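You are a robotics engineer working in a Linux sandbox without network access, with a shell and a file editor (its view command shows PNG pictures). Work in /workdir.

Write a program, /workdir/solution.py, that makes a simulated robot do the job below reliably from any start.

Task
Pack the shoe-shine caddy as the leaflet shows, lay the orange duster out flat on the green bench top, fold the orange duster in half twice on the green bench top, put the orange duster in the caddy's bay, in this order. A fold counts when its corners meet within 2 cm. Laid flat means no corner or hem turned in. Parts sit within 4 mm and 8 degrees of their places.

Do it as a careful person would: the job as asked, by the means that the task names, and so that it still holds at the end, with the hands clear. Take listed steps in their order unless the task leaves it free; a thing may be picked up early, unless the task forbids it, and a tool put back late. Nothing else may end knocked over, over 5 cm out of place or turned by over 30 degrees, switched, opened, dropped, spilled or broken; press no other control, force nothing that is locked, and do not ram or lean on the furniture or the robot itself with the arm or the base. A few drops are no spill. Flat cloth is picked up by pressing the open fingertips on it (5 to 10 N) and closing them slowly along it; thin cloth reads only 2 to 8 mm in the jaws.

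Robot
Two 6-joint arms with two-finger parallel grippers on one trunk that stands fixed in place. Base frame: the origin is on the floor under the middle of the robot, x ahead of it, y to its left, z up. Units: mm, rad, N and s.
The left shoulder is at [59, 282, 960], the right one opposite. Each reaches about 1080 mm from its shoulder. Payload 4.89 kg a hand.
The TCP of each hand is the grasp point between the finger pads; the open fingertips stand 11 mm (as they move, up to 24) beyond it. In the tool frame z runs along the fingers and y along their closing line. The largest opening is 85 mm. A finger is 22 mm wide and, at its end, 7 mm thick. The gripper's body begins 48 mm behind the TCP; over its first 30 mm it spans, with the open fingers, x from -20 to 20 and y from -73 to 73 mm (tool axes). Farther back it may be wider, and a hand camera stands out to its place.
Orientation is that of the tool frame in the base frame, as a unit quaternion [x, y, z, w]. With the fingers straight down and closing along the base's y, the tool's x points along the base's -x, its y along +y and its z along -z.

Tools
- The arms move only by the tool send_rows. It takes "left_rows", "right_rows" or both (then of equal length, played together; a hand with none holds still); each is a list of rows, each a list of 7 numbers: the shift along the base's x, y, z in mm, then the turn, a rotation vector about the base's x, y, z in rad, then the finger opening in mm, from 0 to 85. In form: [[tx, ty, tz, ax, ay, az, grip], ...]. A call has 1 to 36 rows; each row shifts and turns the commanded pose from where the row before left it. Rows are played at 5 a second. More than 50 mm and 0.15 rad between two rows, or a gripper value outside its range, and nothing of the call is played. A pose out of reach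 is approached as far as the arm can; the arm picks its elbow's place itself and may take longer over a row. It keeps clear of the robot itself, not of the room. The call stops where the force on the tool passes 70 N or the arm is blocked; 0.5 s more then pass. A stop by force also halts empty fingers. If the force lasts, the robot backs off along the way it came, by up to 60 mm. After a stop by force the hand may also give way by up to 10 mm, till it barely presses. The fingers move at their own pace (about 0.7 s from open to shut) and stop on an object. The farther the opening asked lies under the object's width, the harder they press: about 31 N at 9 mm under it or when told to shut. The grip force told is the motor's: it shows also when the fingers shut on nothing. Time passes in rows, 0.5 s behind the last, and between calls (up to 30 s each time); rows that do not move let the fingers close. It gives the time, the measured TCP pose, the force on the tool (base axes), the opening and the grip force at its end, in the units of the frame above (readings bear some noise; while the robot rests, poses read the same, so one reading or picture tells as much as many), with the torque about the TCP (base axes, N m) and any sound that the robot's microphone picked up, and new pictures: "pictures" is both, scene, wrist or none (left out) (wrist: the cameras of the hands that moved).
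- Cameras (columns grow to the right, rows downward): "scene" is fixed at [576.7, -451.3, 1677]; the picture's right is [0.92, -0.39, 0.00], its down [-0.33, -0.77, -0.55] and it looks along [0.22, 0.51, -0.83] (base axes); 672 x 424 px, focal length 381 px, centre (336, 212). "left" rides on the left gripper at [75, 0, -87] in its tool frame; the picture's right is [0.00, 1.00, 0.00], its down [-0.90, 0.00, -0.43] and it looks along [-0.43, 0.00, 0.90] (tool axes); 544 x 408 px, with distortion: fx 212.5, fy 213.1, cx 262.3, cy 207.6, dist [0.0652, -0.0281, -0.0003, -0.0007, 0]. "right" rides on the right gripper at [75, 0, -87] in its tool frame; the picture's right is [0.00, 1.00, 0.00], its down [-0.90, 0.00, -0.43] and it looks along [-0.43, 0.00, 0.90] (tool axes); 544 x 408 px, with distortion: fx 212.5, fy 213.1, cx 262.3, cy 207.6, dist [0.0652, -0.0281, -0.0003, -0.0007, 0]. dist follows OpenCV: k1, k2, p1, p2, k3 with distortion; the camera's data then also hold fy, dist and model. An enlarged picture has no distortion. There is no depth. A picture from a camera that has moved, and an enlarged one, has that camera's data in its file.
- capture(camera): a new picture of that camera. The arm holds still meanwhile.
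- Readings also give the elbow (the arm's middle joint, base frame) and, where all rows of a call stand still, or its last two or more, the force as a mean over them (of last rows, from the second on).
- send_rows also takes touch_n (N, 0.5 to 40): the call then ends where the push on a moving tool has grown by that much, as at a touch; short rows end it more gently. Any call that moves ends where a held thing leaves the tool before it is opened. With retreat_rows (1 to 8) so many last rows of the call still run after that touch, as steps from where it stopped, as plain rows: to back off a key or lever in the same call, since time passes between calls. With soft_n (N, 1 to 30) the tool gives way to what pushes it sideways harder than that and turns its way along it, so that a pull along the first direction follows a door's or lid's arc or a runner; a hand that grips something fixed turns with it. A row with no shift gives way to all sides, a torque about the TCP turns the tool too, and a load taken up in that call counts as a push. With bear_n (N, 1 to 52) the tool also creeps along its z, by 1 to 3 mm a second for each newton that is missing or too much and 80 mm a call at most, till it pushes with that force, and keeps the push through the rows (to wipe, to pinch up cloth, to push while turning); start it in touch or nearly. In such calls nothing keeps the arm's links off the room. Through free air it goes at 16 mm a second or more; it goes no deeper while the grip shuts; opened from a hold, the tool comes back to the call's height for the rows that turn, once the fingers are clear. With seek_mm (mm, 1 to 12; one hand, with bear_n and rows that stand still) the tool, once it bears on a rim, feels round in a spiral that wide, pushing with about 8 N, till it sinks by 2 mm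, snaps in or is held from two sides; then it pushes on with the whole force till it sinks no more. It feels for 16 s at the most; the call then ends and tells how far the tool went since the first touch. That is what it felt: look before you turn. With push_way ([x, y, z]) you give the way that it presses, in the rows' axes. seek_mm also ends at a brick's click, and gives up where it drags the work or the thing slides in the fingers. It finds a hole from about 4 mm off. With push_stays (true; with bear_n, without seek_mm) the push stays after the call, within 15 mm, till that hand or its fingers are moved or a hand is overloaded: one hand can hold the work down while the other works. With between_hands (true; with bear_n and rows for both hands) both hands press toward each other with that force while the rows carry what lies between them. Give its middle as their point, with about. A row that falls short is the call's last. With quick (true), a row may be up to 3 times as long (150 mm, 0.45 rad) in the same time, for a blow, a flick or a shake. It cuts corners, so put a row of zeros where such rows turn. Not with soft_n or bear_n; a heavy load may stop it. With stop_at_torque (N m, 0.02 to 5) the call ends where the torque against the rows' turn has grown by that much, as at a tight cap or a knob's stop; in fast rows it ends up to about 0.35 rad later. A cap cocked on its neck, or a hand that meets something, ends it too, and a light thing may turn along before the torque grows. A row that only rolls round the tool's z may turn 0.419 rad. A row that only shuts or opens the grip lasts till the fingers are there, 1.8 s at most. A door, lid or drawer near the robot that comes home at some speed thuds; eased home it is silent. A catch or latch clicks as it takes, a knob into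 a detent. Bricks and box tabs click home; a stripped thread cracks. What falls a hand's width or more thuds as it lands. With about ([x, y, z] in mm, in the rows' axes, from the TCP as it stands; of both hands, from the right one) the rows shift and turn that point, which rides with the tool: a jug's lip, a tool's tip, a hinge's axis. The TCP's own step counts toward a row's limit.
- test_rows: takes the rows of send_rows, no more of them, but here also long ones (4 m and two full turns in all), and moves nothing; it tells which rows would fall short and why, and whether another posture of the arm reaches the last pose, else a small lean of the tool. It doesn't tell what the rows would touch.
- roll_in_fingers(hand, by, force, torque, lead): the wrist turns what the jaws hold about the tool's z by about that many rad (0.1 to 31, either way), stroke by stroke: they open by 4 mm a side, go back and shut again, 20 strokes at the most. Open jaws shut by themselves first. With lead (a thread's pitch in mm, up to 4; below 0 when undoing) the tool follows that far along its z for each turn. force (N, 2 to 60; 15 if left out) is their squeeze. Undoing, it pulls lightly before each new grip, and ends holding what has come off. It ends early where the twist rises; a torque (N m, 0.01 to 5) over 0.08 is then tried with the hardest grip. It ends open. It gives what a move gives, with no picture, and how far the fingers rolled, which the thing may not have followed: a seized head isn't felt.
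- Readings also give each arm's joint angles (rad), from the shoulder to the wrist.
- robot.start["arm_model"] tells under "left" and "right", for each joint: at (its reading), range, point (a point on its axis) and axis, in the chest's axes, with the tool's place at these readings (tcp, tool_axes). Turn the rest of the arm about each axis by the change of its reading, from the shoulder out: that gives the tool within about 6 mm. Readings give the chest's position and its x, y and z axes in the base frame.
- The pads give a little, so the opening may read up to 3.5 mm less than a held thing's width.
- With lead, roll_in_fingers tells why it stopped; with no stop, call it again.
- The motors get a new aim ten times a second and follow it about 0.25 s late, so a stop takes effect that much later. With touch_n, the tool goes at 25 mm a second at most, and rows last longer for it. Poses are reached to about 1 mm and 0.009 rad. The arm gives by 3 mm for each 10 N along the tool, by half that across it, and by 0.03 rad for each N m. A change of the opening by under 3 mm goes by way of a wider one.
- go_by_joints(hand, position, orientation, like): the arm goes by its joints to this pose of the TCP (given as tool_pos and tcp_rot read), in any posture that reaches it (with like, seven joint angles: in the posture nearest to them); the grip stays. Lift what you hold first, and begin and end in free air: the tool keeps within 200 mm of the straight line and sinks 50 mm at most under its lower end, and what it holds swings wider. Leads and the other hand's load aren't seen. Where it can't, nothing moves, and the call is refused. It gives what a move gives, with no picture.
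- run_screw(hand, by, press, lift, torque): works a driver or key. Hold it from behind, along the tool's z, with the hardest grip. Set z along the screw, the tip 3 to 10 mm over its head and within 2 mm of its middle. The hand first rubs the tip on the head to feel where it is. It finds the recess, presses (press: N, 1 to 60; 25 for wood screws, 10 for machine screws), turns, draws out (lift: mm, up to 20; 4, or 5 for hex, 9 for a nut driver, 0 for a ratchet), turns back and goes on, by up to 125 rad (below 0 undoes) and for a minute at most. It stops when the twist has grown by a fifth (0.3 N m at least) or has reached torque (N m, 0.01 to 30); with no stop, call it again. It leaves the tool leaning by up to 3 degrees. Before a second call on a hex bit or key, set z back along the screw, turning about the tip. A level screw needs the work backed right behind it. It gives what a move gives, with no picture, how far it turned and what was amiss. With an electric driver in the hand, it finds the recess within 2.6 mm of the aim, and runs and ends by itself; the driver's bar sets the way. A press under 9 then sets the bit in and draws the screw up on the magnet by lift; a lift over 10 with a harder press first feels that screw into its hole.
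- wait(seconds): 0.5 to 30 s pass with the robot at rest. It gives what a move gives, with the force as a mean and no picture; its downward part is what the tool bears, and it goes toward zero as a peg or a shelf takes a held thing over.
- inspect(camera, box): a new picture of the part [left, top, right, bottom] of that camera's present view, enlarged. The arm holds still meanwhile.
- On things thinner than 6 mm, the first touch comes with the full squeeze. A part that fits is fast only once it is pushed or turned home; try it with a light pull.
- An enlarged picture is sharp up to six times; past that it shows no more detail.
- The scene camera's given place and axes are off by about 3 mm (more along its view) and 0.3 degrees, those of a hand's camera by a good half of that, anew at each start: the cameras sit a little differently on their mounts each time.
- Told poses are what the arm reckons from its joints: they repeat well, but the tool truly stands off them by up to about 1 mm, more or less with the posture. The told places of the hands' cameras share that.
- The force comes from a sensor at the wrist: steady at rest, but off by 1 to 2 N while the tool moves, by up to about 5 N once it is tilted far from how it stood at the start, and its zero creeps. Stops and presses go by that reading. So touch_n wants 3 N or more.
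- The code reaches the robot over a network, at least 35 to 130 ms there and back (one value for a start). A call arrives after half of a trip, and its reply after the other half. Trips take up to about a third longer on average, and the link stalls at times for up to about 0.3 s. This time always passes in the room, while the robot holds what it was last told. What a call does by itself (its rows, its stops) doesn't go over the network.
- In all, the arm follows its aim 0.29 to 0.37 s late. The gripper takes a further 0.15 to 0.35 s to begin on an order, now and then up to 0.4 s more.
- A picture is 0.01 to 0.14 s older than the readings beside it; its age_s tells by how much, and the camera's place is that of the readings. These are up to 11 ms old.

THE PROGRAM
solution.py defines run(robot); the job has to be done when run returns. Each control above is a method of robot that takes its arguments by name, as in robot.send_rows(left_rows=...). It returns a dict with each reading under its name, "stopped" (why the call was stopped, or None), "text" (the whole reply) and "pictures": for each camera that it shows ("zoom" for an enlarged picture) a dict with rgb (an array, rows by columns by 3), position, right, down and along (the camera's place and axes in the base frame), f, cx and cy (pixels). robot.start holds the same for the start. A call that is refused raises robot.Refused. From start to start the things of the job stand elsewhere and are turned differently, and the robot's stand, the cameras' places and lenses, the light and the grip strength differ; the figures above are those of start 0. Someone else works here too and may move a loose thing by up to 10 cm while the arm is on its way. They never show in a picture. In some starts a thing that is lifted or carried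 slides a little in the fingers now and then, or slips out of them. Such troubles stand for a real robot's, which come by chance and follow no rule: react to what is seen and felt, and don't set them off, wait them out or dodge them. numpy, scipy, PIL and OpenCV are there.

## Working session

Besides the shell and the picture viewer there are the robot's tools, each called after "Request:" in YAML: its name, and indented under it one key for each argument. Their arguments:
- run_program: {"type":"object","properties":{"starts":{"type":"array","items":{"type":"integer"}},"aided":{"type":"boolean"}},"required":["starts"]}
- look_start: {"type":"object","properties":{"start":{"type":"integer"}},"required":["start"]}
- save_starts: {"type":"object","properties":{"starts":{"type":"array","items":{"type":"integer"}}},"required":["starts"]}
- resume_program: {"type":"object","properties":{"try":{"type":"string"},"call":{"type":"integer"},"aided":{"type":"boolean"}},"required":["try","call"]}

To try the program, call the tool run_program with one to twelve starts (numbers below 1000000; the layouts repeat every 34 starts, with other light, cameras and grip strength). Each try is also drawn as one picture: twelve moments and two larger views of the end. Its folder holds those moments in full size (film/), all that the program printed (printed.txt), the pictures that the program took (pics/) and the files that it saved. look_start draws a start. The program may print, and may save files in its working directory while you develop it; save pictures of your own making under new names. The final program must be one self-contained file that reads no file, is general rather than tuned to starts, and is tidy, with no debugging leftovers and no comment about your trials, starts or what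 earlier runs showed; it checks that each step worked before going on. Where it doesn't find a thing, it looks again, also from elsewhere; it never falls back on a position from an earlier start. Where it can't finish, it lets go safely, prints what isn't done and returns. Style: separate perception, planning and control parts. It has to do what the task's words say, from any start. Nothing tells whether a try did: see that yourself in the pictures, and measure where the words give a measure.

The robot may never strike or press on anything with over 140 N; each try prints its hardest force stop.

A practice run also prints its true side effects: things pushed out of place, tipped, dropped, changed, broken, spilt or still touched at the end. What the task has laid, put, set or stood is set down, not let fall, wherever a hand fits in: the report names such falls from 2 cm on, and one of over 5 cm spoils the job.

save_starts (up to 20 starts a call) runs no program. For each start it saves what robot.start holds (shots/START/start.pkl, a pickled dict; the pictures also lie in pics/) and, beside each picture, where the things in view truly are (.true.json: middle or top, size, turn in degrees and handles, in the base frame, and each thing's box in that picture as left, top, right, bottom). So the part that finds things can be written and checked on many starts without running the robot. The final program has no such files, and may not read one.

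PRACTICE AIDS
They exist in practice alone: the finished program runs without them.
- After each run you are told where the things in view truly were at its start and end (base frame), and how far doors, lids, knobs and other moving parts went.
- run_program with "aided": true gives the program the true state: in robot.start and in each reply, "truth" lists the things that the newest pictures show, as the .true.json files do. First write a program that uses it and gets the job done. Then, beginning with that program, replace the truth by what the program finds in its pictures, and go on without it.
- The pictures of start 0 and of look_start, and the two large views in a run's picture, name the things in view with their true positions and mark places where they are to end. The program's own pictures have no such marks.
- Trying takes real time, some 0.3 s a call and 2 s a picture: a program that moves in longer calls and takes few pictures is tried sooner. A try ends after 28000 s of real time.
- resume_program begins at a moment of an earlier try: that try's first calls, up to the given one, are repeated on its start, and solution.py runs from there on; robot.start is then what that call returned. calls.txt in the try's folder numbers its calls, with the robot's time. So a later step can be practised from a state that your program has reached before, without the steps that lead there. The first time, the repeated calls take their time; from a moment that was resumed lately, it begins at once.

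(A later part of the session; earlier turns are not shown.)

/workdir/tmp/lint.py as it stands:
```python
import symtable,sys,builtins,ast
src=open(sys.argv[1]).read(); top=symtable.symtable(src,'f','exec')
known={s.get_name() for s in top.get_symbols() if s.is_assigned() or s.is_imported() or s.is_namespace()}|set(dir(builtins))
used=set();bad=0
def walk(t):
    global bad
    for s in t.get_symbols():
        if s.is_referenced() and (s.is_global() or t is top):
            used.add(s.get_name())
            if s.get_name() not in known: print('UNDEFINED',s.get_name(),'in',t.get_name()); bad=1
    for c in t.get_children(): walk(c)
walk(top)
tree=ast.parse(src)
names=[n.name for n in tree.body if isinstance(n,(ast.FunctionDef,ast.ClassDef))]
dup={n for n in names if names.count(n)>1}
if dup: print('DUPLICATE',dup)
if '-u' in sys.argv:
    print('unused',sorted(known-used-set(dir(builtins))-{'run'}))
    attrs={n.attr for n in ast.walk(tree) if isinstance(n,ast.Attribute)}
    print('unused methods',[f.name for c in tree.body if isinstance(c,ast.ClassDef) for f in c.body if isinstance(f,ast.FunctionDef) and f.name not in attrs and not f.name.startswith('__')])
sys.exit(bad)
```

```bash
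cd /workdir; cat tmp/cs.sh; for d in runs/112_start*; do echo; echo "=== ${d: -3}"; awk '/PACKED/{p=1} {if(p||!seen)print}' seen=$(grep -c PACKED $d/dev.txt) $d/dev.txt > tmp/one.txt; done >/dev/null; tmp/cs.sh 112 | sed 's/\[[0-9]* [0-9]* r[0-9]*\] \(pick\|gripped\|held\|caddy\|down\|seek\|slide\|surveyed\|trip\|left\|wide\|stray\)[^|]*|//g' | cut -c1-1200
```

```text
#!/bin/bash
# compact cloth summary of a run
for d in /workdir/runs/$1_start${2:-*}; do echo; echo "=== ${d##*start} $(head -1 $d/dev.txt | cut -c1-18)"; sed -n '2,$p' $d/dev.txt | sed -n "${FROM:-1,\$}p" | grep -v "call \|caddy  \|laid  " | sed -E 's/^\[([0-9]+) [0-9]+ r[0-9]+\] seen /\1/; s/^\[[^]]*\] pinched //; s/ g[0-9]+//g; s/duster: //; s/; looking again//; s/    step /s/; s/it is not in the jaws/LOST/; s/, /,/g; s/ true / /; s/[0-9.]+\///; s/ \[[0-9,]+\] box/ box/; s/ top [0-9.]+//; s/( [-0-9]:[01]\.[0-9])+//; s/  +/ /g' | awk '{printf "%s|", $0} /FLAT|DONE|FOLD.*(True|False)$/ {printf "\n"}'; done

=== 340 bench [980. 200.] 
[23 39 r43] survey black buffing brush ['black buffing brush','brown buffing brush','blue cream pot','red cream pot','black dauber','brown dauber','cream dauber','black wax tin','brown wax tin','cream wax tin']|[70 144 r155] trouble brown buffing brush it slipped out of the fingers|brown buffing brush: it slipped out of the fingers| err [-0.1 -1.2 -0.5] tilt 0 merit 0.62 found 0.81|PACKED|242 0.26 | l:2 w6.9|[249 492 r639] weighed [-0. -0.3 0.3]|257 0.26 | r:- w9.2|[264 532 r758] weighed [0.5 0.5 4.8]|the jaws caught something else with it|270 0.27 | r:- w3.6|[278 564 r861] weighed [ 0.3 -0. 0.1]|284 0.3 | l:- r:0 w4.0 w2.3|308 0.5 | l:- r:1 w2.3 w2.3|333 0.31 | r:- w4.0|[341 718 r1257] weighed [-0.3 0.1 -0.5]|347 0.31 | l:- r:1 w4.0 w2.3|375 0.36 | r:- w2.0|[383 825 r1473] weighed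 [ 0.2 -0.1 0.1]|389 0.31 | r:- w5.9|[400 866 r1543] weighed [ 0.4 -0.2 0. ]|406 0.27 | r:- w5.3|[413 898 r1601] weighed [-0.4 -0.3 -0. ]|419 0.24 | r:0 w2.3|[426 928 r1672] weighed [-0.5 -0.4 -0.1]|432 0.25 | l:0 r:- w3.3 w2.3|457 0.62 |GAVE UP KeyError('budget')|real 1819.0470564365387|
=== 341 bench [630.   0.] 
24 0.3 | l:3 r:1 w2.5 w7.1|LOST|43 0.59 | l:0 r:1 w2.5 w0.0|LOST|57 0.55 | l:3 r:2 w2.8 w2.5|81 0.98 in 15 [3,1,-17,-19] z [0,2,0,0] | wipe 144deg [15]|89 0.98 in 19 [2,1,-19,-24] z [0,3,0,0] | wipe 145deg [19]|97 0.97 in 20 [2,1,-19,-25] z [0,3,0,0] | l:0 r:1 w2.5 w2.5|119 0.98 in 5 [-6,3,-4,-2] z [0,10,7,21] |FLAT|
 l:3 r:2 w2.8 w2.5|138 0.52 box [280,137] |FOLD1 [18,0,15] [-7,14,3] [-7,1,10] [18,16] True|
152 0.52 box [279,137] |FOLD1 [0,0,0] [-2,8,3] [0,2,4] [11,5] True|
 l:- w4.0|163 0.27 box [145,140] |FOLD2 [89,0,7] SPREAD 134 xy 133 [[-6,1,3],[-105,74,13],[6,11,13]] st 17 False|
179 0.28 box [145,141] |FOLD2 [0,0,0] SPREAD 15 xy 15 [[-4,-1,2],[4,12,4],[-3,8,6]] st 17 True|
there is no way to the bay|186 0.28 box [147,143] | l:- w1.9|[193 447 r913] weighed [-0.5 -0.1 -0.1]|199 0.37 | l:3 r:1 w2.5 w2.8|224 0.69 | l:3 r:0 w2.5 w2.5|246 0.98 in 13 [-3,-1,-9,-10] z [2,0,2,14] | wipe 142deg [11]|254 0.98 in 8 [-4,-1,3,-1] z [2,0,2,11] |FLAT|
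 l:2 r:1 w2.5 w1.9|273 0.51 box [280,137] |FOLD1 [12,0,0] [-3,4,7] [-3,1,13] [14,13] True|
 l:- w4.3|285 0.27 box [142,140] |FOLD2 [0,0,0] SPREAD 23 xy 18 [[6,4,1],[-3,0,1],[-11,-2,15]] st 17 True|
295 0.27 box [143,141] |PUSHED SPREAD 22 xy 17 [[-9,-3,0],[-6,-4,0],[-17,-6,14]] st 17 turn 0.00 by [17,179] off [-1,5] 0.01 over -165 -163 z 21|301 0.27 box [138,140] |PUSHED SPREAD 21 xy 17 [[-8,-4,0],[-6,-2,0],[-15,-9,12]] st 15 turn 0.28 by [-190,25] off [10,-2] -0.01 over 32 34 z 7|SCOOPED SPREAD 17 xy 17 l w4.0 lean 1.35 psi -0.60 depth [23,30,26,28]| drawn SPREAD 20 xy 20 4.0|313 0.26 box [138,138] |STOWED SPREAD 21 xy 19 [[4,6,1],[-3,1,1],[-14,-1,8]] turn -1.8 low 34 wall -4 box [138,138] mis 9 skew 0 st 16 True True|DONE|
319 0.26 box [140,140] | l:- w2.5|[329 796 r1521] weighed [-0.7 0.3 -0.4]|336 0.27 | l:- r:- w2.5 w2.5|358 0.49 | l:2 r:3 w2.5 w2.5|382 0.38 |GAVE UP KeyError('budget')|real 1763.017250776291|
=== 342 bench [930. 100.] 
24 0.37 | l:- w2.4|[31 64 r76] weighed [-0.7 -0.4 -0.4]|37 0.32 | l:1 r:- w2.4 w3.2|63 0.51 | l:1 r:2 w2.4 w2.4|86 1.0 in 5 [1,1,-3,-3] z [0,10,8,10] |FLAT|
 l:0 r:3 w2.4 w2.9|108 0.57 box [286,155] |FOLD1 [0,0,0] [21,-15,14] [50,-18,8] [8,13] False|
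 l:0 r:3 w3.2 w2.4|its corners do not meet after the first fold|135 0.51 box [279,149] | l:0 r:3 w1.3 w1.9|LOST|153 0.48 | l:3 r:1 w2.4 w2.4|176 0.52 | l:- r:1 w2.4 w2.4|199 0.52 | l:- r:1 w1.9 w3.5|226 0.61 | l:3 r:0 w2.4 w2.4|250 0.96 in 22 [-50,-15,-13,0] z [19,22,5,18] | wipe -42deg [21]|258 0.48 | l:- w2.9|[265 676 r1404] weighed [ 0.3 -0. -0.4]|271 0.36 | l:- r:- w4.0 w2.4|288 0.65 | l:3 r:0 w2.9 w2.4|316 0.98 in 16 [-25,-9,-3,5] z [13,19,0,13] | l:2 r:1 w2.9 w2.9|342 0.93 in 33 [-44,-17,-36,9] z [0,0,6,0] | l:3 r:0 w11.5 w2.9|365 0.88 in 29 [-62,-7,-53,-5] z [4,15,0,3] |GAVE UP KeyError('budget')|real 1819.3239269256592|
=== 344 bench [730. 100.] 
26 0.3 | l:0 r:- w2.9 w2.9|54 0.42 | l:0 r:2 w2.9 w1.9|80 0.37 | l:3 r:2 w2.4 w6.0|105 0.98 in 6 [0,-4,-7,5] z [1,10,15,3] |FLAT|
 l:0 r:3 w2.9 w1.9|124 0.51 box [279,138] |FOLD1 [0,0,0] [-4,5,7] [-6,2,6] [2,16] True|
 l:- w6.5|135 0.27 box [142,141] |FOLD2 [0,9,0] SPREAD 19 xy 18 [[-11,0,2],[-2,2,5],[5,9,5]] st 14 True|
145 0.28 box [142,142] |PUSHED SPREAD 19 xy 18 [[-12,1,2],[-4,2,4],[4,9,5]] st 16 turn 0.00 by [36,115] off [2,4] 0.01 over -162 -164 z 6|151 0.27 box [138,138] |PUSHED SPREAD 18 xy 18 [[-3,-4,8],[-13,-3,8],[5,1,12]] st 23 turn 0.49 by [-170,0] off [2,-4] 0.06 over 43 35 z -17|SCOOPED SPREAD 19 xy 19 l w5.3 lean 1.35 psi -0.52 depth [34,32,29,35]| drawn SPREAD 19 xy 19 5.3|163 0.27 box [139,136] |STOWED SPREAD 17 xy 17 [[-15,0,0],[-2,0,1],[1,6,2]] turn -0.3 low 34 wall -16 box [139,136] mis 6 skew 0 st 13 True True|DONE|
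169 0.27 box [140,138] | l:0 w0.0|LOST|186 0.27 box [136,140] | l:- w1.9|[199 508 r1154] weighed [-0.4 0. -0.5]|206 0.23 | l:3 w3.1|[213 543 r1251] weighed [-0.3 0.3 -0.4]|219 0.33 | l:- r:- w1.9 w4.1|246 0.6 | l:- r:2 w2.4 w1.9|269 0.94 in 35 [-27,-57,2,5] z [0,8,9,1] | l:0 r:3 w2.4 w2.4|292 0.98 in 21 [-21,-30,2,3] z [13,0,0,8] | l:2 r:3 w2.4 w2.4|317 0.99 in 17 [-19,-23,-1,2] z [0,19,7,10] | wipe 46deg [17]|325 0.99 in 6 [-2,-7,-1,3] z [0,23,7,10] |FLAT|
 l:1 r:0 w2.4 w2.4|345 0.51 box [279,137] |GAVE UP KeyError('budget')|real 1775.4406003952026|
=== 345 bench [880.  50.] 
24 0.44 | l:3 r:2 w2.3 w2.3|48 0.94 in 16 [5,-3,-21,3] z [0,3,0,1] | l:0 r:1 w2.3 w2.3|71 0.99 in 7 [-2,2,2,-2] z [10,10,4,9] |FLAT|
 l:3 r:2 w1.6 w2.3|90 0.53 box [282,138] |FOLD1 [42,0,0] [22,0,0] [2,-7,4] [40,7] False|
105 0.52 box [276,138] |FOLD1 [0,0,0] [26,-6,2] [0,-3,5] [13,7] True|
 l:- w5.2|116 0.24 box [136,139] |FOLD2 [86,67,46] SPREAD 29 xy 19 [[-8,16,1],[2,-1,21],[-5,1,26]] st 14 True|
160 0.24 box [141,137] |FOLD2 [0,59,0] SPREAD 29 xy 20 [[15,7,1],[0,-5,15],[1,-1,24]] st 47 False|
176 0.25 box [138,140] |FOLD2 [0,59,0] SPREAD 30 xy 30 [[-3,-11,0],[4,18,2],[-3,-1,8]] st 44 False|
 l:- w3.6|[183 390 r776] weighed [-0.4 -0.5 -0.3]|its corners do not meet after the second fold|190 0.26 | l:- w2.3|[197 423 r880] weighed [-0.5 -0.2 -0.1]|203 0.24 | l:- r:- w3.2 w3.6|228 0.43 | l:0 r:- w3.2 w3.2|250 0.49 | l:1 r:- w2.3 w3.2|274 0.49 | l:1 r:0 w2.3 w2.9|291 0.71 | l:2 r:3 w2.3 w2.3|316 0.98 in 6 [-10,1,2,-10] z [11,14,9,0] |FLAT|
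 l:1 r:0 w2.0 w2.3|338 0.52 box [280,138] |FOLD1 [23,0,0] [-15,7,12] [-4,-9,6] [2,18] True|
346 0.52 box [280,138] |FOLD1 [9,0,0] [-7,2,6] [-4,-9,6] [13,17] True|
 l:- w12.0|357 0.32 |FOLD2 [0,0,79] SPREAD 114 xy 114 [[112,21,2],[110,27,6],[103,38,19]] st 14 False|
 l:0 w0.0|LOST|371 0.32 |GAVE UP KeyError('budget')|real 1766.0181510448456|
=== 348 bench [930. 200.] 
[23 42 r50] survey brown buffing brush ['black buffing brush','brown buffing brush','blue cream pot','red cream pot','black dauber','brown dauber','cream dauber','black wax tin','brown wax tin','cream wax tin']|PACKED|207 0.34 | l:- w2.3|[214 460 r559] weighed [-1. -0.1 0.2]|222 0.27 | l:1 r:- w2.3 w3.4|250 0.63 | l:1 r:0 w2.3 w2.3|275 0.98 in 5 [2,-1,-9,1] z [9,7,7,5] |FLAT|
 l:2 r:3 w2.3 w2.3|296 0.51 box [139,279] |FOLD1 [14,0,7] [-2,3,2] [0,-13,3] [20,7] True|
305 0.51 box [139,278] |FOLD1 [0,0,0] [-3,-2,1] [1,-13,3] [6,6] True|
 r:- w6.8|316 0.27 box [141,138] |FOLD2 [0,25,26] SPREAD 14 xy 8 [[2,3,1],[-6,1,12],[-4,0,12]] st 11 True|
332 0.27 box [141,137] |FOLD2 [0,0,0] SPREAD 16 xy 8 [[1,4,1],[-6,0,13],[-5,3,15]] st 7 True|
340 0.27 box [141,138] |PUSHED SPREAD 19 xy 10 [[2,3,2],[-2,-6,17],[-2,-5,18]] st 11 turn 0.05 by [-106,-50] off [4,4] -0.07 over 35 38 z 1|SCOOPED SPREAD 8 xy 8 l w4.6 lean 1.35 psi -0.35 depth [28,30,31,31]| drawn SPREAD 8 xy 8 4.6|353 0.26 box [140,135] |STOWED SPREAD 15 xy 11 [[1,3,1],[-10,0,10],[-6,0,10]] turn -0.4 low 34 wall -5 box [140,135] mis 8 skew 1 st 8 True True|DONE|
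real 1364.9164152145386|
=== 354 bench [880. 100.] 
[23 42 r42] survey black buffing brush ['black buffing brush','brown buffing brush','blue cream pot','red cream pot','black dauber','brown dauber','cream dauber','black wax tin','brown wax tin','cream wax tin']|black buffing brush: a hand fell short of its goal|black buffing brush: a hand fell short of its goal|PACKED|214 0.36 | l:3 r:2 w2.4 w2.9|242 0.9 in 35 [4,-6,-34,6] z [0,3,0,0] | l:0 r:1 w2.4 w2.4|265 1.0 in 5 [7,-2,2,5] z [2,13,2,5] |FLAT|
 l:3 r:2 w2.4 w2.4|288 0.53 box [279,138] |FOLD1 [0,0,0] [-1,6,12] [2,-2,1] [4,7] True|
 l:- w5.3|299 0.27 box [151,141] |FOLD2 [7,0,24] SPREAD 41 xy 37 [[-5,1,13],[13,32,16],[-8,21,34]] st 30 False|
308 0.28 box [155,147] |FOLD2 [0,0,0] SPREAD 42 xy 41 [[-5,-1,7],[3,23,10],[18,33,14]] st 47 False|
 l:- w2.4|[319 680 r1130] weighed [-0.1 -0.5 0.1]|its corners do not meet after the second fold|326 0.38 | l:- r:- w2.9 w5.3|355 0.62 | l:3 r:0 w1.9 w2.9|382 0.99 in 3 [-3,1,3,0] z [9,12,8,1] |FLAT|
 l:2 r:1 w2.9 w1.9|405 0.52 box [286,140] |FOLD1 [70,0,69] [-58,0,8] [-63,-11,10] [42,3] False|
435 0.52 box [281,138] |FOLD1 [0,0,0] [-7,-2,10] [-3,-13,6] [10,10] True|
 l:- w7.2|446 0.27 box [140,140] |FOLD2 [0,0,0] SPREAD 14 xy 12 [[5,12,7],[6,6,8],[2,6,11]] st 11 True|
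456 0.27 box [138,140] |PUSHED SPREAD 20 xy 9 [[6,-1,13],[3,1,15],[-1,-5,19]] st 13 turn 0.73 by [-199,50] off [13,3] -0.00 over 30 30 z 6|462 0.26 box [138,140] |PUSHED SPREAD 23 xy 17 [[8,-10,12],[4,-9,13],[2,-17,16]] st 18 turn 0.00 by [-12,0] off [-4,-2] 0.01 over 46 39 z -19|SCOOPED SPREAD 17 xy 17 l w4.8 lean 1.35 psi -0.58 depth [21,20,30,29]| drawn SPREAD 18 xy 16 4.8|474 0.24 box [139,125] |GAVE UP KeyError('budget')|real 1764.6184015274048|
=== 355 bench [930.  50.] 
[23 43 r48] survey black buffing brush ['black buffing brush','brown buffing brush','blue cream pot','red cream pot','black dauber','brown dauber','cream dauber','black wax tin','brown wax tin','cream wax tin']|brown wax tin: the jaws did not close on it| err [ 0.5 -0.6 -0.2] tilt 0 merit 0.89 found 0.93|PACKED|223 0.42 | l:0 r:2 w2.8 w2.0|252 0.41 | l:3 r:2 w3.2 w2.4|276 0.45 | l:- r:2 w3.2 w2.4|303 0.76 | l:0 r:1 w2.4 w2.0|325 0.97 in 13 [-2,0,-23,1] z [5,0,9,0] | l:3 r:2 w1.6 w7.2|347 0.97 in 8 [2,0,-16,-1] z [0,0,0,18] |FLAT|
 l:0 r:1 w2.8 w2.4|367 0.51 box [281,139] |FOLD1 [0,0,14] [1,-4,2] [-7,5,14] [5,17] True|
375 0.52 box [282,138] |FOLD1 [0,0,0] [1,-4,3] [-6,5,11] [4,13] True|
 l:- w3.6|392 0.51 box [282,138] |FOLD1 [0,0,0] [1,-3,3] [-2,5,9] [5,9] True|
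 l:- w6.0|403 0.28 box [145,141] |FOLD2 [0,7,7] SPREAD 27 xy 22 [[3,-2,2],[8,0,4],[-14,-4,19]] st 13 False|
 l:2 w2.4|[414 900 r1565] weighed [-0.4 -0.2 0.3]|its corners do not meet after the second fold|421 0.25 | l:- r:- w3.2 w3.2|447 0.67 | l:- r:2 w2.8 w2.4|472 0.77 |GAVE UP KeyError('budget')|real 1851.4864072799683|
=== 356 bench [780.  50.] 
[25 44 r42] survey black buffing brush ['black buffing brush','brown buffing brush','blue cream pot','red cream pot','black dauber','brown dauber','cream dauber','black wax tin','brown wax tin','cream wax tin']|blue cream pot: the jaws did not close on it| err [ 1.1 -0.9 0.2] tilt 0 merit 0.76 found 0.73|PACKED|222 0.26 | l:3 r:0 w2.0 w4.8|245 0.52 | l:3 r:2 w2.3 w2.3|270 0.87 in 32 [1,1,-57,-24] z [2,1,8,0] | l:0 r:1 w2.3 w2.3|294 1.0 in 4 [6,3,4,6] z [3,10,0,5] |FLAT|
 l:3 r:2 w2.3 w2.3|314 0.52 box [280,137] |FOLD1 [67,0,0] [-21,1,10] [-2,-3,5] [25,4] False|
328 0.52 box [280,138] |FOLD1 [64,0,0] [-16,-1,10] [-3,-2,4] [17,3] True|
342 0.51 box [279,138] |FOLD1 [0,0,0] [-4,2,9] [-2,-1,5] [5,4] True|
 l:- w6.4|353 0.27 box [139,141] |FOLD2 [0,21,24] SPREAD 12 xy 12 [[-3,0,1],[-10,5,2],[1,8,2]] st 7 True|
369 0.27 box [140,140] |FOLD2 [0,0,0] SPREAD 9 xy 9 [[-2,0,1],[1,7,2],[-6,2,3]] st 7 True|
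379 0.27 box [139,141] |PUSHED SPREAD 9 xy 9 [[-2,-1,1],[1,6,2],[-6,1,3]] st 8 turn 0.00 by [3,120] off [0,5] 0.00 over -102 -102 z 1|385 0.25 |PUSHED SPREAD 9 xy 9 [[-2,-3,1],[-8,-2,5],[0,2,5]] st 17 turn 0.22 by [-130,0] off [-2,-6] 0.06 over 48 30 z -32|SCOOPED SPREAD 9 xy 9 l w4.4 lean 1.35 psi -0.53 depth [34,35,37,37]| drawn SPREAD 10 xy 10 4.4|397 0.26 box [141,131] |STOWED SPREAD 11 xy 10 [[-3,-3,2],[-2,1,3],[-10,-1,5]] turn -0.3 low 34 wall -14 box [141,131] mis 13 skew 0 st 4 True True|DONE|
real 1473.1405165195465|
=== 357 bench [780. 150.] 
24 0.27 box [169,158] | l:0 r:1 w2.4 w1.2|LOST|41 0.31 | l:3 r:2 w1.6 w2.4|67 0.5 | l:0 r:- w2.4 w11.2|93 0.33 | l:0 r:1 w2.4 w2.0|120 0.86 in 33 [-10,-67,4,-64] z [12,4,1,0] | l:3 r:2 w2.4 w2.0|143 0.99 in 8 [-4,-1,-6,-3] z [10,0,0,14] |FLAT|
 l:0 r:1 w2.4 w1.2|164 0.52 box [282,138] |FOLD1 [16,0,37] [-3,3,0] [-19,-1,14] [17,25] False|
184 0.52 box [279,138] |FOLD1 [0,0,0] [-2,-1,2] [-1,-2,10] [9,7] True|
 l:- w7.6|195 0.27 box [142,141] |FOLD2 [11,0,12] SPREAD 26 xy 17 [[1,2,1],[5,8,6],[-12,6,23]] st 16 True|
205 0.26 box [138,141] |PUSHED SPREAD 20 xy 17 [[2,1,1],[6,1,10],[-6,-11,15]] st 23 turn 0.65 by [-182,50] off [1,-1] -0.03 over 38 26 z -24|SCOOPED SPREAD 12 xy 12 l w4.4 lean 1.35 psi -0.62 depth [33,36,29,29]| drawn SPREAD 12 xy 12 4.4|217 0.28 box [139,139] |STOWED SPREAD 23 xy 16 [[4,0,1],[3,3,5],[-12,-2,17]] turn -0.2 low 34 wall -13 box [139,139] mis 6 skew 1 st 10 True True|DONE|
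223 0.28 box [141,139] | l:- w2.0|[234 579 r1338] weighed [-0.4 0.5 0.1]|241 0.32 | l:- r:2 w4.0 w2.4|265 0.42 | l:- w2.8|[272 669 r1514] weighed [-0.6 0.2 -0.2]|278 0.27 | l:- r:- w0.0 w8.4|LOST|296 0.27 | l:3 w6.0|[304 741 r1652] weighed [-0.3 -0.4 -0.3]|310 0.16 | l:0 w8.4|[317 772 r1745] weighed [-0.4 -0.5 -0.2]|323 0.25 |GAVE UP KeyError('budget')|real 1776.5355069637299|
=== 358 bench [930. 100.] 
[23 43 r54] survey black buffing brush ['black buffing brush','brown buffing brush','blue cream pot','red cream pot','black dauber','brown dauber','cream dauber','black wax tin','brown wax tin','cream wax tin']|PACKED|197 0.35 | l:3 r:2 w2.9 w2.4|226 0.91 in 20 [4,-19,-19,5] z [0,3,0,1] | l:0 r:1 w2.9 w2.0|253 0.99 in 4 [1,1,3,-3] z [13,10,5,4] |FLAT|
 l:3 r:2 w2.4 w2.4|274 0.52 box [282,140] |FOLD1 [10,0,0] [-4,5,11] [18,-4,1] [14,19] True|
 l:- w11.2|285 0.26 box [155,144] |FOLD2 [0,33,16] SPREAD 45 xy 45 [[16,-17,2],[39,14,4],[9,-18,7]] st 40 False|
308 0.29 box [160,145] |FOLD2 [24,9,0] SPREAD 44 xy 44 [[-44,1,3],[-29,-15,4],[-36,-16,9]] st 44 False|
317 0.29 box [160,146] |FOLD2 [0,10,0] SPREAD 44 xy 44 [[-29,-14,3],[-44,1,4],[-36,-15,8]] st 41 False|
 l:- w2.9|[328 693 r1160] weighed [-0.3 0.1 0.1]|its corners do not meet after the second fold|335 0.28 | l:3 r:1 w2.0 w2.4|366 0.32 | l:3 r:1 w3.3 w3.3|392 0.37 | l:0 r:1 w2.4 w4.4|420 0.97 in 14 [-15,-4,2,-3] z [2,3,0,0] | wipe -141deg [14]|429 0.97 in 11 [-5,-3,2,-3] z [2,8,0,0] | l:3 r:2 w2.9 w2.4|456 0.99 in 9 [-4,-5,-6,-11] z [3,0,10,17] |FLAT|
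 l:0 r:1 w2.4 w0.0|LOST|474 0.98 in 17 [-9,-13,-5,-22] z [0,8,10,17] | wipe -46deg [16]|483 0.99 in 15 [-2,-4,-6,-21] z [0,6,10,17] |GAVE UP KeyError('budget')|real 1752.0872123241425|
=== 359 bench [830. 100.] 
[23 41 r34] survey black buffing brush ['black buffing brush','brown buffing brush','blue cream pot','red cream pot','black dauber','brown dauber','cream dauber','black wax tin','brown wax tin','cream wax tin']|PACKED|212 0.31 | l:3 r:- w2.4 w2.0|231 0.56 | l:- r:- w4.4 w3.2|255 0.99 in 5 [0,-3,-4,1] z [0,12,9,0] |FLAT|
 l:3 r:0 w2.4 w2.4|275 0.51 box [281,140] |FOLD1 [16,0,11] [-10,20,17] [-7,6,7] [26,15] False|
283 0.52 box [282,140] |FOLD1 [0,0,0] [3,12,12] [-6,6,7] [16,12] True|
 l:- w3.2|300 0.51 box [282,140] |FOLD1 [0,0,0] [3,12,12] [4,6,10] [15,6] True|
 l:- w2.8|317 0.51 box [283,140] |FOLD1 [0,0,0] [3,12,12] [6,6,8] [15,6] True|
 l:- w3.2|the jaws do not get both layers|337 0.51 box [285,141] | l:- r:- w3.2 w6.0|367 0.43 box [287,118] | l:2 r:- w5.2 w2.8|398 0.5 | l:2 r:0 w2.4 w2.0|428 0.49 | l:- r:- w4.8 w2.8|453 0.51 |GAVE UP KeyError('budget')|real 1750.7702193260193|
```

```bash
cd /workdir; grep -n "black buffing\|PACKED" runs/112_start348/dev.txt | cut -c1-250; cat src/i_pack.py
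```

```text
2:[23 42 r50] survey brown buffing brush ['black buffing brush', 'brown buffing brush', 'blue cream pot', 'red cream pot', 'black dauber', 'brown dauber', 'cream dauber', 'black wax tin', 'brown wax tin', 'cream wax tin']
11:[50 107 r114] trip black buffing brush left pitch -0.80 grip 19 seats True put tilt 0.0 cost 16
12:[53 116 r121] pick black buffing brush yaw 1.81 open 52.0 found 0.76 moved [-2.   0.9] err [-0.9 -0.3 -0.5] 0.0
13:[57 123 r126] gripped black buffing brush 30.0 36.9 [-1.3, 0.3, 4.2]
14:[59 127 r131] caddy black buffing brush found 0.89 moved [-0.1  0.5] err [-0.2 -1.5] yaw -0.04
15:[60 127 r131] held black buffing brush found 0.99 tip 0.00 foot shift [-0.4 -0.4  0. ] tilt 0.1 true (array([-0.1, -0.6,  0.9]), 0)
16:[62 132 r137] down black buffing brush [0.5 0.1 9.3] [-1.2, 0.1, 3.5] [0.42, -0.08, 0.18] stopped in row 7 (left hand): 
18:[63 144 r153] seek black buffing brush [-1.7  1.6  1.2] [-0.3, 0.3, 5.4] [0.42, 0.02, 0.08] 
19:[66 147 r157] left black buffing brush packed True found 0.54 [-1.7 -0.5] true in caddy [ 0. -2.] foot 752.0 tilt 7
76:PACKED


# ======================================================================================
# The job: packing the caddy
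# ======================================================================================

class Packer:
    """Seats the parts in the leaflet's order."""

    TRIES = 9

    def __init__(self, place):
        self.place, self.hands, self.scene = place, place.hands, place.scene
        self.sought = set()  # parts that the last search did not find

    def pack(self):
        place, scene = self.place, self.scene
        read_dots(place.look("right", out_of(scene.caddy, (100, 0, 0)), 330), scene)
        for kind in LEAFLET_ORDER:
            while parts := [part for part in scene.loose if part.kind is kind]:
                self.pack_part(choose_next(place.arms, scene, parts))

    def pack_part(self, part):
        for _ in range(self.TRIES):
            try:
                self.make_trip(part)
            except Trouble as trouble:
                print(f"{part.name}: {trouble}; looking again")
                self.place.let_go()
            if part.packed:
                return
        raise Trouble(f"the {part.name} is not in its place")

    def locate(self, part):
        """Make sure where the part and its neighbours stand."""
        place, scene = self.place, self.scene
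        if part.frame is not None:
            for sight in place.look(place.nearer_hand(part.frame[:2, 3]), part.frame[:2, 3], 340):
                place.check_parts(sight)
        if part.frame is None and part.last is not None:
            place.search(part, [part.last])
        if part.frame is None or not scene.missing <= self.sought:
            note("survey", part, [one.name for one in scene.loose if one.frame is None])
            place.survey()
            self.sought = scene.missing
            note("surveyed", part)
        if part.frame is None:
            place.search(part, [out_of(scene.caddy, at(spot, 0))[:2] for spots in place.SURVEY for spot in spots])
        if part.frame is None:
            raise Trouble("not to be seen")

    def make_trip(self, part):
        self.locate(part)
        part.packed = self.scene.is_seated(part, part.frame)
        if part.packed:
            return
        planner = TransferPlanner(self.place.arms, self.scene, part)
        trip = planner.plan()
        note("trip", part, trip)
        if trip is None:
            part.lose(part.frame[:2, 3])
            raise Trouble("no way to move it")
        before = part.frame
        origin = self.take(part, trip.pick)
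        try:
            self.carry(part, trip.put)
            if not trip.seats:
                self.set_down(part, trip.put)
                part.frame, part.relayed = settled(part.kind, trip.motion @ before), not tilt_of(before)
            elif not self.seat(part, trip.put):
                self.put_back(part, [*itertools.islice(planner.havens(origin.grasp), 6), origin])
        except Trouble as trouble:
            note("trouble", part, trouble)
            if self.holds(origin.grasp):
                self.put_back(part, [origin])
                self.place.refind_caddy(origin.grasp.hand)
            raise

    def put_back(self, part, stands):
        """Set the held part down at the first stand that it can be carried to. It may have slid in the jaws."""
        for stand in stands:
            try:
                self.carry(part, stand)
            except NoWay:
                continue
            break
        self.set_down(part, stand)
        part.lose(stand.frame[:2, 3])

    def holds(self, grasp):
        return self.hands.holds(grasp.hand) and -4.5 < self.hands.width(grasp.hand) - grasp.width < 2.5

    def take(self, part, stand):
        """Close the jaws on a part; gives the stand as it truly was."""
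        hands, hand, kind = self.hands, stand.grasp.hand, part.kind
        self.place.travel(hand, hover(self.place.arms[hand], stand.pose), stand.opening)
        sight = hands.close_up(hand, out_of(part.frame, kind.foot.corners * 1.3))
        frame, found = fit_part([sight], kind, part.frame)
        note("pick", part, frame, found, stand)
        stand = stand.carried_to(frame @ np.linalg.inv(part.frame) @ stand.frame)
        part.lose(out_of(frame, kind.middle))
        if (top_shown(sight, kind, frame) or 0) < 0.8 or found < 0.5:
            raise Trouble("it is not where it was")
        self.place.follow({hand: [stand.pose.at_height(hands.pose(hand).pos[2] - 10)]})
        if hands.move({hand: [stand.pose]}, step=8, touch_n=6) and hands.move({hand: [stand.pose]}, step=4, touch_n=4):
            raise Trouble("the fingers met something on the way down")
        self.settle(hand, stand.pose)
        hands.work_jaws({hand: [0, 0]})
        note("gripped", part, hand)
        if not self.holds(stand.grasp):
            hands.work_jaws({hand: [stand.opening] * 2})
            raise Trouble("the jaws did not close on it")
        return stand

    def settle(self, hand, pose):
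        for _ in range(2):
            if np.linalg.norm(self.hands.pose(hand).pos - pose.pos) > 0.6:
                self.hands.move({hand: [pose]}, rest=1)

    def check_hold(self, part, grasp, behind=0.0):
        if not self.holds(grasp):
            part.lose(self.hands.pose(grasp.hand).pos + behind)
            raise Trouble("it slipped out of the fingers")

    def convey(self, part, grasp, way):
        """Follow a way with the held part. The hand stops a little after a part has left it."""
        start = self.hands.pose(grasp.hand).pos
        try:
            self.place.follow({grasp.hand: way}, step=25, rest=1)
        finally:
            back = start - self.hands.pose(grasp.hand).pos
            self.check_hold(part, grasp, unit(back) * min(np.linalg.norm(back), 40))

    def carry(self, part, stand):
        """Bring the held part over a stand; high over the bench while other parts might stand anywhere."""
        grasp, hand = stand.grasp, stand.grasp.hand
        obstacles = self.place.obstacles(hand, but=part) + [ANY_PART] * bool(self.scene.missing - {part})
        way = plan_carry(self.place.arms[hand], self.hands.pose(hand), stand.pose, grasp.width, obstacles, grasp.load)
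        if way is None:
            raise NoWay("no clear way to carry it")
        self.convey(part, grasp, way)

    def aim(self, part, stand):
        """The pose that brings the part's foot, as the part now sits in the jaws, to a stand."""
        hands, grasp, hand = self.hands, stand.grasp, stand.grasp.hand
        pose = hands.pose(hand)
        sight = hands.close_up(hand, out_of(pose.frame @ grasp.hold, grasp.kind.foot.corners * 1.3))
        hold, found = fit_held(sight, grasp.kind, pose, grasp.hold)
        note("held", part, hold, found, stand)
        return stand.pose.moved(stand.pose.rot @ (grasp.hold - hold)[:3, 3] * (found > 0.5))

    def set_down(self, part, stand):
        hand = stand.grasp.hand
        goal = self.aim(part, stand)
        self.hands.move({hand: [goal.at_height(self.hands.pose(hand).pos[2] - 10), goal.moved(-4 * UP)]}, step=5, touch_n=4)
        self.check_hold(part, stand.grasp)
        self.release(stand)

    def release(self, stand):
        hand = stand.grasp.hand
        self.hands.work_jaws({hand: [stand.opening] * 2})
        self.place.rise(hand, 70)

    def sight_holes(self, part, grasp):
        """Make sure where the caddy stands, looking past the held part."""
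        hands, scene = self.hands, self.scene
        sight = hands.sight(grasp.hand, (62, 0, 462, 300))
        sight.cover(sight.hidden, out_of(hands.pose(grasp.hand).frame @ grasp.hold, part.kind.foot.corners * 1.1))
        caddy, found = fit_caddy(sight, scene)
        note("caddy", part, caddy, found)
        if found < 0.5:
            raise Trouble("the caddy is not where it was")
        scene.caddy = caddy

    def seat(self, part, stand):
        """Put the held part in its hole and let go; tells whether that could be done."""
        hand = stand.grasp.hand
        for _ in range(2):
            self.sight_holes(part, stand.grasp)
            seat = self.scene.seat(part)
            stand = stand.carried_to(seat)
            if self.insert(part, stand, self.aim(part, stand)):
                break
            self.carry(part, stand)
        else:
            return False
        self.release(stand)
        self.check_seat(part, hand)
        return True

    def check_seat(self, part, hand):
        """See whether a part that has just been let go sits in its hole; if in doubt, from several sides."""
        seat = self.scene.seat(part)
        part.lose(seat[:2, 3])
        sights = [self.hands.close_up(hand, out_of(seat, part.kind.foot.corners * 1.3))]
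        frame, found = fit_part(sights, part.kind, seat)
        if found < 0.5:
            frame, found = fit_part(sights + self.place.look_closely(seat[:2, 3]), part.kind, seat)
        part.packed = found > 0.4 and self.scene.is_seated(part, frame)
        note("left", part, hand, frame, found)

    def insert(self, part, stand, goal):
        """Lower the held part into its hole, feeling for it if need be; tells whether it is in."""
        hands, hand = self.hands, stand.grasp.hand
        press = dict(push_way=DOWN, bear_n=5)

        def high():
            self.check_hold(part, stand.grasp)
            return hands.pose(hand).pos[2] - goal.pos[2] > 2.5

        above = goal.moved((CADDY_TOP - CADDY_FLOOR + 5) * UP)
        if hands.move({hand: [above.at_height(hands.pose(hand).pos[2]), above]}, step=8, rest=1, touch_n=8):
            return False
        self.settle(hand, above)
        stop = hands.move({hand: [goal.moved(-2 * UP * (not stand.tip))]}, step=2, touch_n=6)
        note("down", part, hand, goal, stop)
        if high():
            hands.work_jaws({hand: [0, 0, 0]}, seek_mm=4, **press)
            note("seek", part, hand, goal, None)
        if high() and not part.kind.round:
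            for shift in (2.5, -5.0):
                if high():
                    hands.move({hand: [hands.pose(hand).moved(shift * stand.frame[:3, 0])]}, step=1, rest=2, **press)
                    note("slide", part, hand, goal, None)
        return not high()
```

```bash
cd /workdir; ls; wc -l src/*; cat mk.sh; grep -h " left " runs/112*/dev.txt | head -80
```

```text
__pycache__
exp
mk.sh
pics
runs
shots
solution.py
src
start0
tmp
    19 src/a_head.py
   255 src/b_geom.py
   125 src/b_shapes.py
   150 src/c1_see.py
   269 src/c2_things.py
   204 src/c2_z_stray.py
   326 src/c3_cloth.py
    76 src/d_arm.py
   415 src/e_plan.py
   517 src/f_cloth_plan.py
   107 src/g_control.py
   189 src/h_work.py
   225 src/i_pack.py
   402 src/j_cloth.py
    17 src/z_main.py
  3296 total
#!/bin/bash
# mk.sh exp/file... : build an experiment as solution.py
cd /workdir; cat src/[a-y]*.py exp/dev.py "$@" > solution.py; python3 tmp/lint.py solution.py && echo built
[45 87 r99] trip black buffing brush left pitch 0.62 grip 19 seats True put tilt 0.0 cost 23
[59 114 r126] left black buffing brush packed True found 0.83 [-0.6  2.1] true in caddy [1. 1.] foot 752.0 tilt 0
[62 122 r138] trip brown buffing brush left pitch -0.62 grip 19 seats True put tilt 0.0 cost 45
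      call 70 send_rows stopped in row 8 (left hand): the held thing left the tool; the commanded p
[84 164 r186] trip brown buffing brush left pitch 0.62 grip 19 seats True put tilt 0.0 cost 40
[99 200 r220] left brown buffing brush packed True found 0.85 [-0.8  2.2] true in caddy [0. 1.] foot 752.0 tilt 0
[102 207 r231] trip blue cream pot left pitch 0.25 grip 22 seats True put tilt 0.0 cost 2
[118 240 r273] left blue cream pot packed True found 0.83 [-0.4  0.2] true in caddy [1. 1.] foot 752.0 tilt 0
[138 272 r310] left red cream pot packed True found 0.79 [ 0. -0.] true in caddy [1. 1.] foot 752.0 tilt 0
[154 300 r348] left brown dauber packed True found 0.74 [-2.6 -1.2] true in caddy [-1. -1.] foot 752.0 tilt 0
[156 303 r355] trip black dauber left pitch 0.25 grip 30 seats True put tilt 0.0 cost 3
[172 335 r392] left black dauber packed True found 0.64 [0.3 0.2] true in caddy [0. 1.] foot 752.0 tilt 0
[190 372 r436] left cream dauber packed True found 0.56 [-1.2 -0.2] true in caddy [-1.  0.] foot 752.0 tilt 0
[207 401 r474] left brown wax tin packed True found 0.84 [-2.1 -0.9] true in caddy [-1.  0.] foot 752.0 tilt 0
[223 436 r524] left black wax tin packed True found 1.00 [-0.8  0.2] true in caddy [0. 1.] foot 752.0 tilt 0
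[239 466 r561] left cream wax tin packed True found 0.86 [-0.8 -1.2] true in caddy [ 0. -1.] foot 752.0 tilt 0
      call 35 send_rows stopped in row 5 (right hand): the held thing left the tool; the commanded 
      call 78 send_rows stopped in row 3 (left hand): the held thing left the tool; the commanded p
      call 87 send_rows stopped in row 3 (left hand): the held thing left the tool; the commanded p
      call 95 send_rows stopped in row 3 (left hand): the held thing left the tool; the commanded p
      call 116 send_rows stopped in row 3 (right hand): the held thing left the tool; the commanded 
      call 270 send_rows stopped in row 3 (left hand): the held thing left the tool; the commanded p
      call 144 send_rows stopped in row 21 (left hand): the held thing left the tool; the commanded 
      call 243 send_rows stopped in row 3 (left hand): the held thing left the tool; the commanded p
      call 289 send_rows stopped in row 3 (left hand): the held thing left the tool; the commanded p
      call 257 send_rows the left forearm leant on something, up to 59 N
      call 258 send_rows the left forearm leant on something, up to 48 N
[33 62 r75] trip brown buffing brush left pitch 0.80 grip 14 seats True put tilt 0.0 cost 12
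[47 99 r108] left brown buffing brush packed True found 0.80 [0.1 1.8] true in caddy [0. 1.] foot 752.0 tilt 0
[50 107 r114] trip black buffing brush left pitch -0.80 grip 19 seats True put tilt 0.0 cost 16
      call 63 send_rows the left tool went since the first touch: [-2.2, 1.1, -7.2]|stopped in row 
[66 147 r157] left black buffing brush packed True found 0.54 [-1.7 -0.5] true in caddy [ 0. -2.] foot 752.0 tilt 7
[69 156 r167] trip blue cream pot left pitch 0.00 grip 33 seats True put tilt 0.0 cost 2
[83 188 r198] left blue cream pot packed True found 0.85 [ 0.3 -0.3] true in caddy [ 1. -1.] foot 752.0 tilt 0
[101 219 r234] left red cream pot packed True found 0.81 [ 0.7 -0.5] true in caddy [2. 0.] foot 752.0 tilt 0
[117 252 r274] left brown dauber packed True found 0.85 [-2.3 -1.1] true in caddy [-1. -1.] foot 752.0 tilt 0
[119 256 r280] trip black dauber left pitch 0.00 grip 30 seats True put tilt 0.0 cost 2
[135 292 r321] left black dauber packed True found 0.77 [-0.9  0.1] true in caddy [-1. -1.] foot 752.0 tilt 0
[154 328 r363] left cream dauber packed True found 0.80 [-1.  -0.8] true in caddy [0. 0.] foot 752.0 tilt 0
[171 363 r405] left brown wax tin packed True found 0.87 [-2.7 -0.3] true in caddy [0. 0.] foot 752.0 tilt 0
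[188 402 r458] left black wax tin packed True found 0.82 [-2.1  0.4] true in caddy [0. 0.] foot 752.0 tilt 0
[204 434 r504] left cream wax tin packed True found 0.72 [0.9 0.4] true in caddy [-1. -1.] foot 752.0 tilt 0
[33 54 r76] trip black buffing brush left pitch 0.45 grip 14 seats True put tilt 0.0 cost 4
      call 35 send_rows left hand out of reach, approached as far as the arm can: row 20 (row 20: t
      call 36 send_rows left hand out of reach, approached as far as the arm can: row 1 (row 1: the
[39 85 r108] trip black buffing brush left pitch 0.45 grip 14 seats True put tilt 0.0 cost 4
      call 41 send_rows left hand out of reach, approached as far as the arm can: row 20 (row 20: t
      call 42 send_rows left hand out of reach, approached as far as the arm can: row 1 (row 1: the
[45 106 r127] trip black buffing brush left pitch 0.45 grip 14 seats True put tilt 0.0 cost 4
      call 47 send_rows left hand out of reach, approached as far as the arm can: row 20 (row 20: t
[62 140 r163] left black buffing brush packed True found 0.78 [-0.4  1.8] true in caddy [0. 1.] foot 752.0 tilt 0
[78 173 r199] left brown buffing brush packed True found 0.71 [ 0.2 -0.7] true in caddy [1. 0.] foot 752.0 tilt 0
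[97 210 r240] left blue cream pot packed True found 0.83 [-0.  -0.3] true in caddy [1. 1.] foot 752.0 tilt 0
[113 238 r271] left red cream pot packed True found 0.89 [ 0.3 -0.1] true in caddy [1. 1.] foot 752.0 tilt 0
[130 268 r305] left black dauber packed True found 0.59 [0.3 1. ] true in caddy [0. 0.] foot 752.0 tilt 0
[148 299 r345] left brown dauber packed True found 0.80 [1.  0.7] true in caddy [1. 1.] foot 752.0 tilt 0
[163 328 r381] left cream dauber packed True found 0.86 [0.3 1.1] true in caddy [0. 1.] foot 752.0 tilt 0
[180 359 r425] left brown wax tin packed True found 0.76 [-2.6 -1.1] true in caddy [0. 0.] foot 752.0 tilt 0
[196 396 r478] left black wax tin packed True found 0.60 [1.2 1. ] true in caddy [-2.  1.] foot 752.0 tilt 0
[211 424 r516] left cream wax tin packed True found 0.89 [-0.5  0. ] true in caddy [-1.  1.] foot 752.0 tilt 0
[47 102 r120] left black buffing brush packed True found 0.75 [-1.  -0.2] true in caddy [0. 0.] foot 752.0 tilt 0
[64 137 r158] left brown buffing brush packed True found 0.74 [0.1 1.2] true in caddy [1. 1.] foot 752.0 tilt 0
[83 170 r191] left blue cream pot packed True found 0.89 [0.3 0.1] true in caddy [1. 1.] foot 752.0 tilt 0
[100 202 r231] left red cream pot packed True found 0.93 [ 0.2 -0.1] true in caddy [1. 0.] foot 752.0 tilt 0
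[115 231 r263] left brown dauber packed True found 0.67 [0.9 0.6] true in caddy [0. 0.] foot 752.0 tilt 0
[132 265 r302] left black dauber packed True found 0.58 [0.1 1.2] true in caddy [-1.  0.] foot 752.0 tilt 0
[149 301 r347] left cream dauber packed True found 0.70 [-0.1 -0.1] true in caddy [0. 0.] foot 752.0 tilt 0
[186 364 r434] left brown wax tin packed True found 0.85 [-2.2 -1.1] true in caddy [-1. -1.] foot 752.0 tilt 0
[202 397 r480] left black wax tin packed True found 0.60 [1.4 0.9] true in caddy [-2.  0.] foot 752.0 tilt 0
[220 428 r519] left cream wax tin packed True found 0.92 [-0.3  0.1] true in caddy [-1.  1.] foot 752.0 tilt 0
[51 90 r99] left black buffing brush packed True found 0.67 [0.4 2.9] true in caddy [0. 1.] foot 752.0 tilt 0
[68 120 r135] left brown buffing brush packed True found 0.83 [-0.1  2.4] true in caddy [0. 1.] foot 752.0 tilt 0
[104 182 r206] left blue cream pot packed True found 0.89 [ 0.2 -0.3] true in caddy [1. 0.] foot 752.0 tilt 0
[123 215 r249] left red cream pot packed True found 0.94 [ 0.1 -0.4] true in caddy [1. 0.] foot 752.0 tilt 0
[138 244 r280] left black dauber packed True found 0.77 [ 0. -0.] true in caddy [0. 0.] foot 752.0 tilt 0
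[153 271 r310] left brown dauber packed True found 0.79 [ 0.3 -0.4] true in caddy [0. 0.] foot 752.0 tilt 0
[170 307 r359] left cream dauber packed True found 0.91 [0.4 1.5] true in caddy [1. 1.] foot 752.0 tilt 0
[187 341 r406] left brown wax tin packed True found 0.70 [-2. -0.] true in caddy [0. 1.] foot 752.0 tilt 0
[204 378 r455] left black wax tin packed True found 0.54 [-0.8 -1.3] true in caddy [-2. -1.] foot 752.0 tilt 0
[219 403 r489] left cream wax tin packed True found 0.98 [-0.3  0.3] true in caddy [0. 1.] foot 752.0 tilt 0
```

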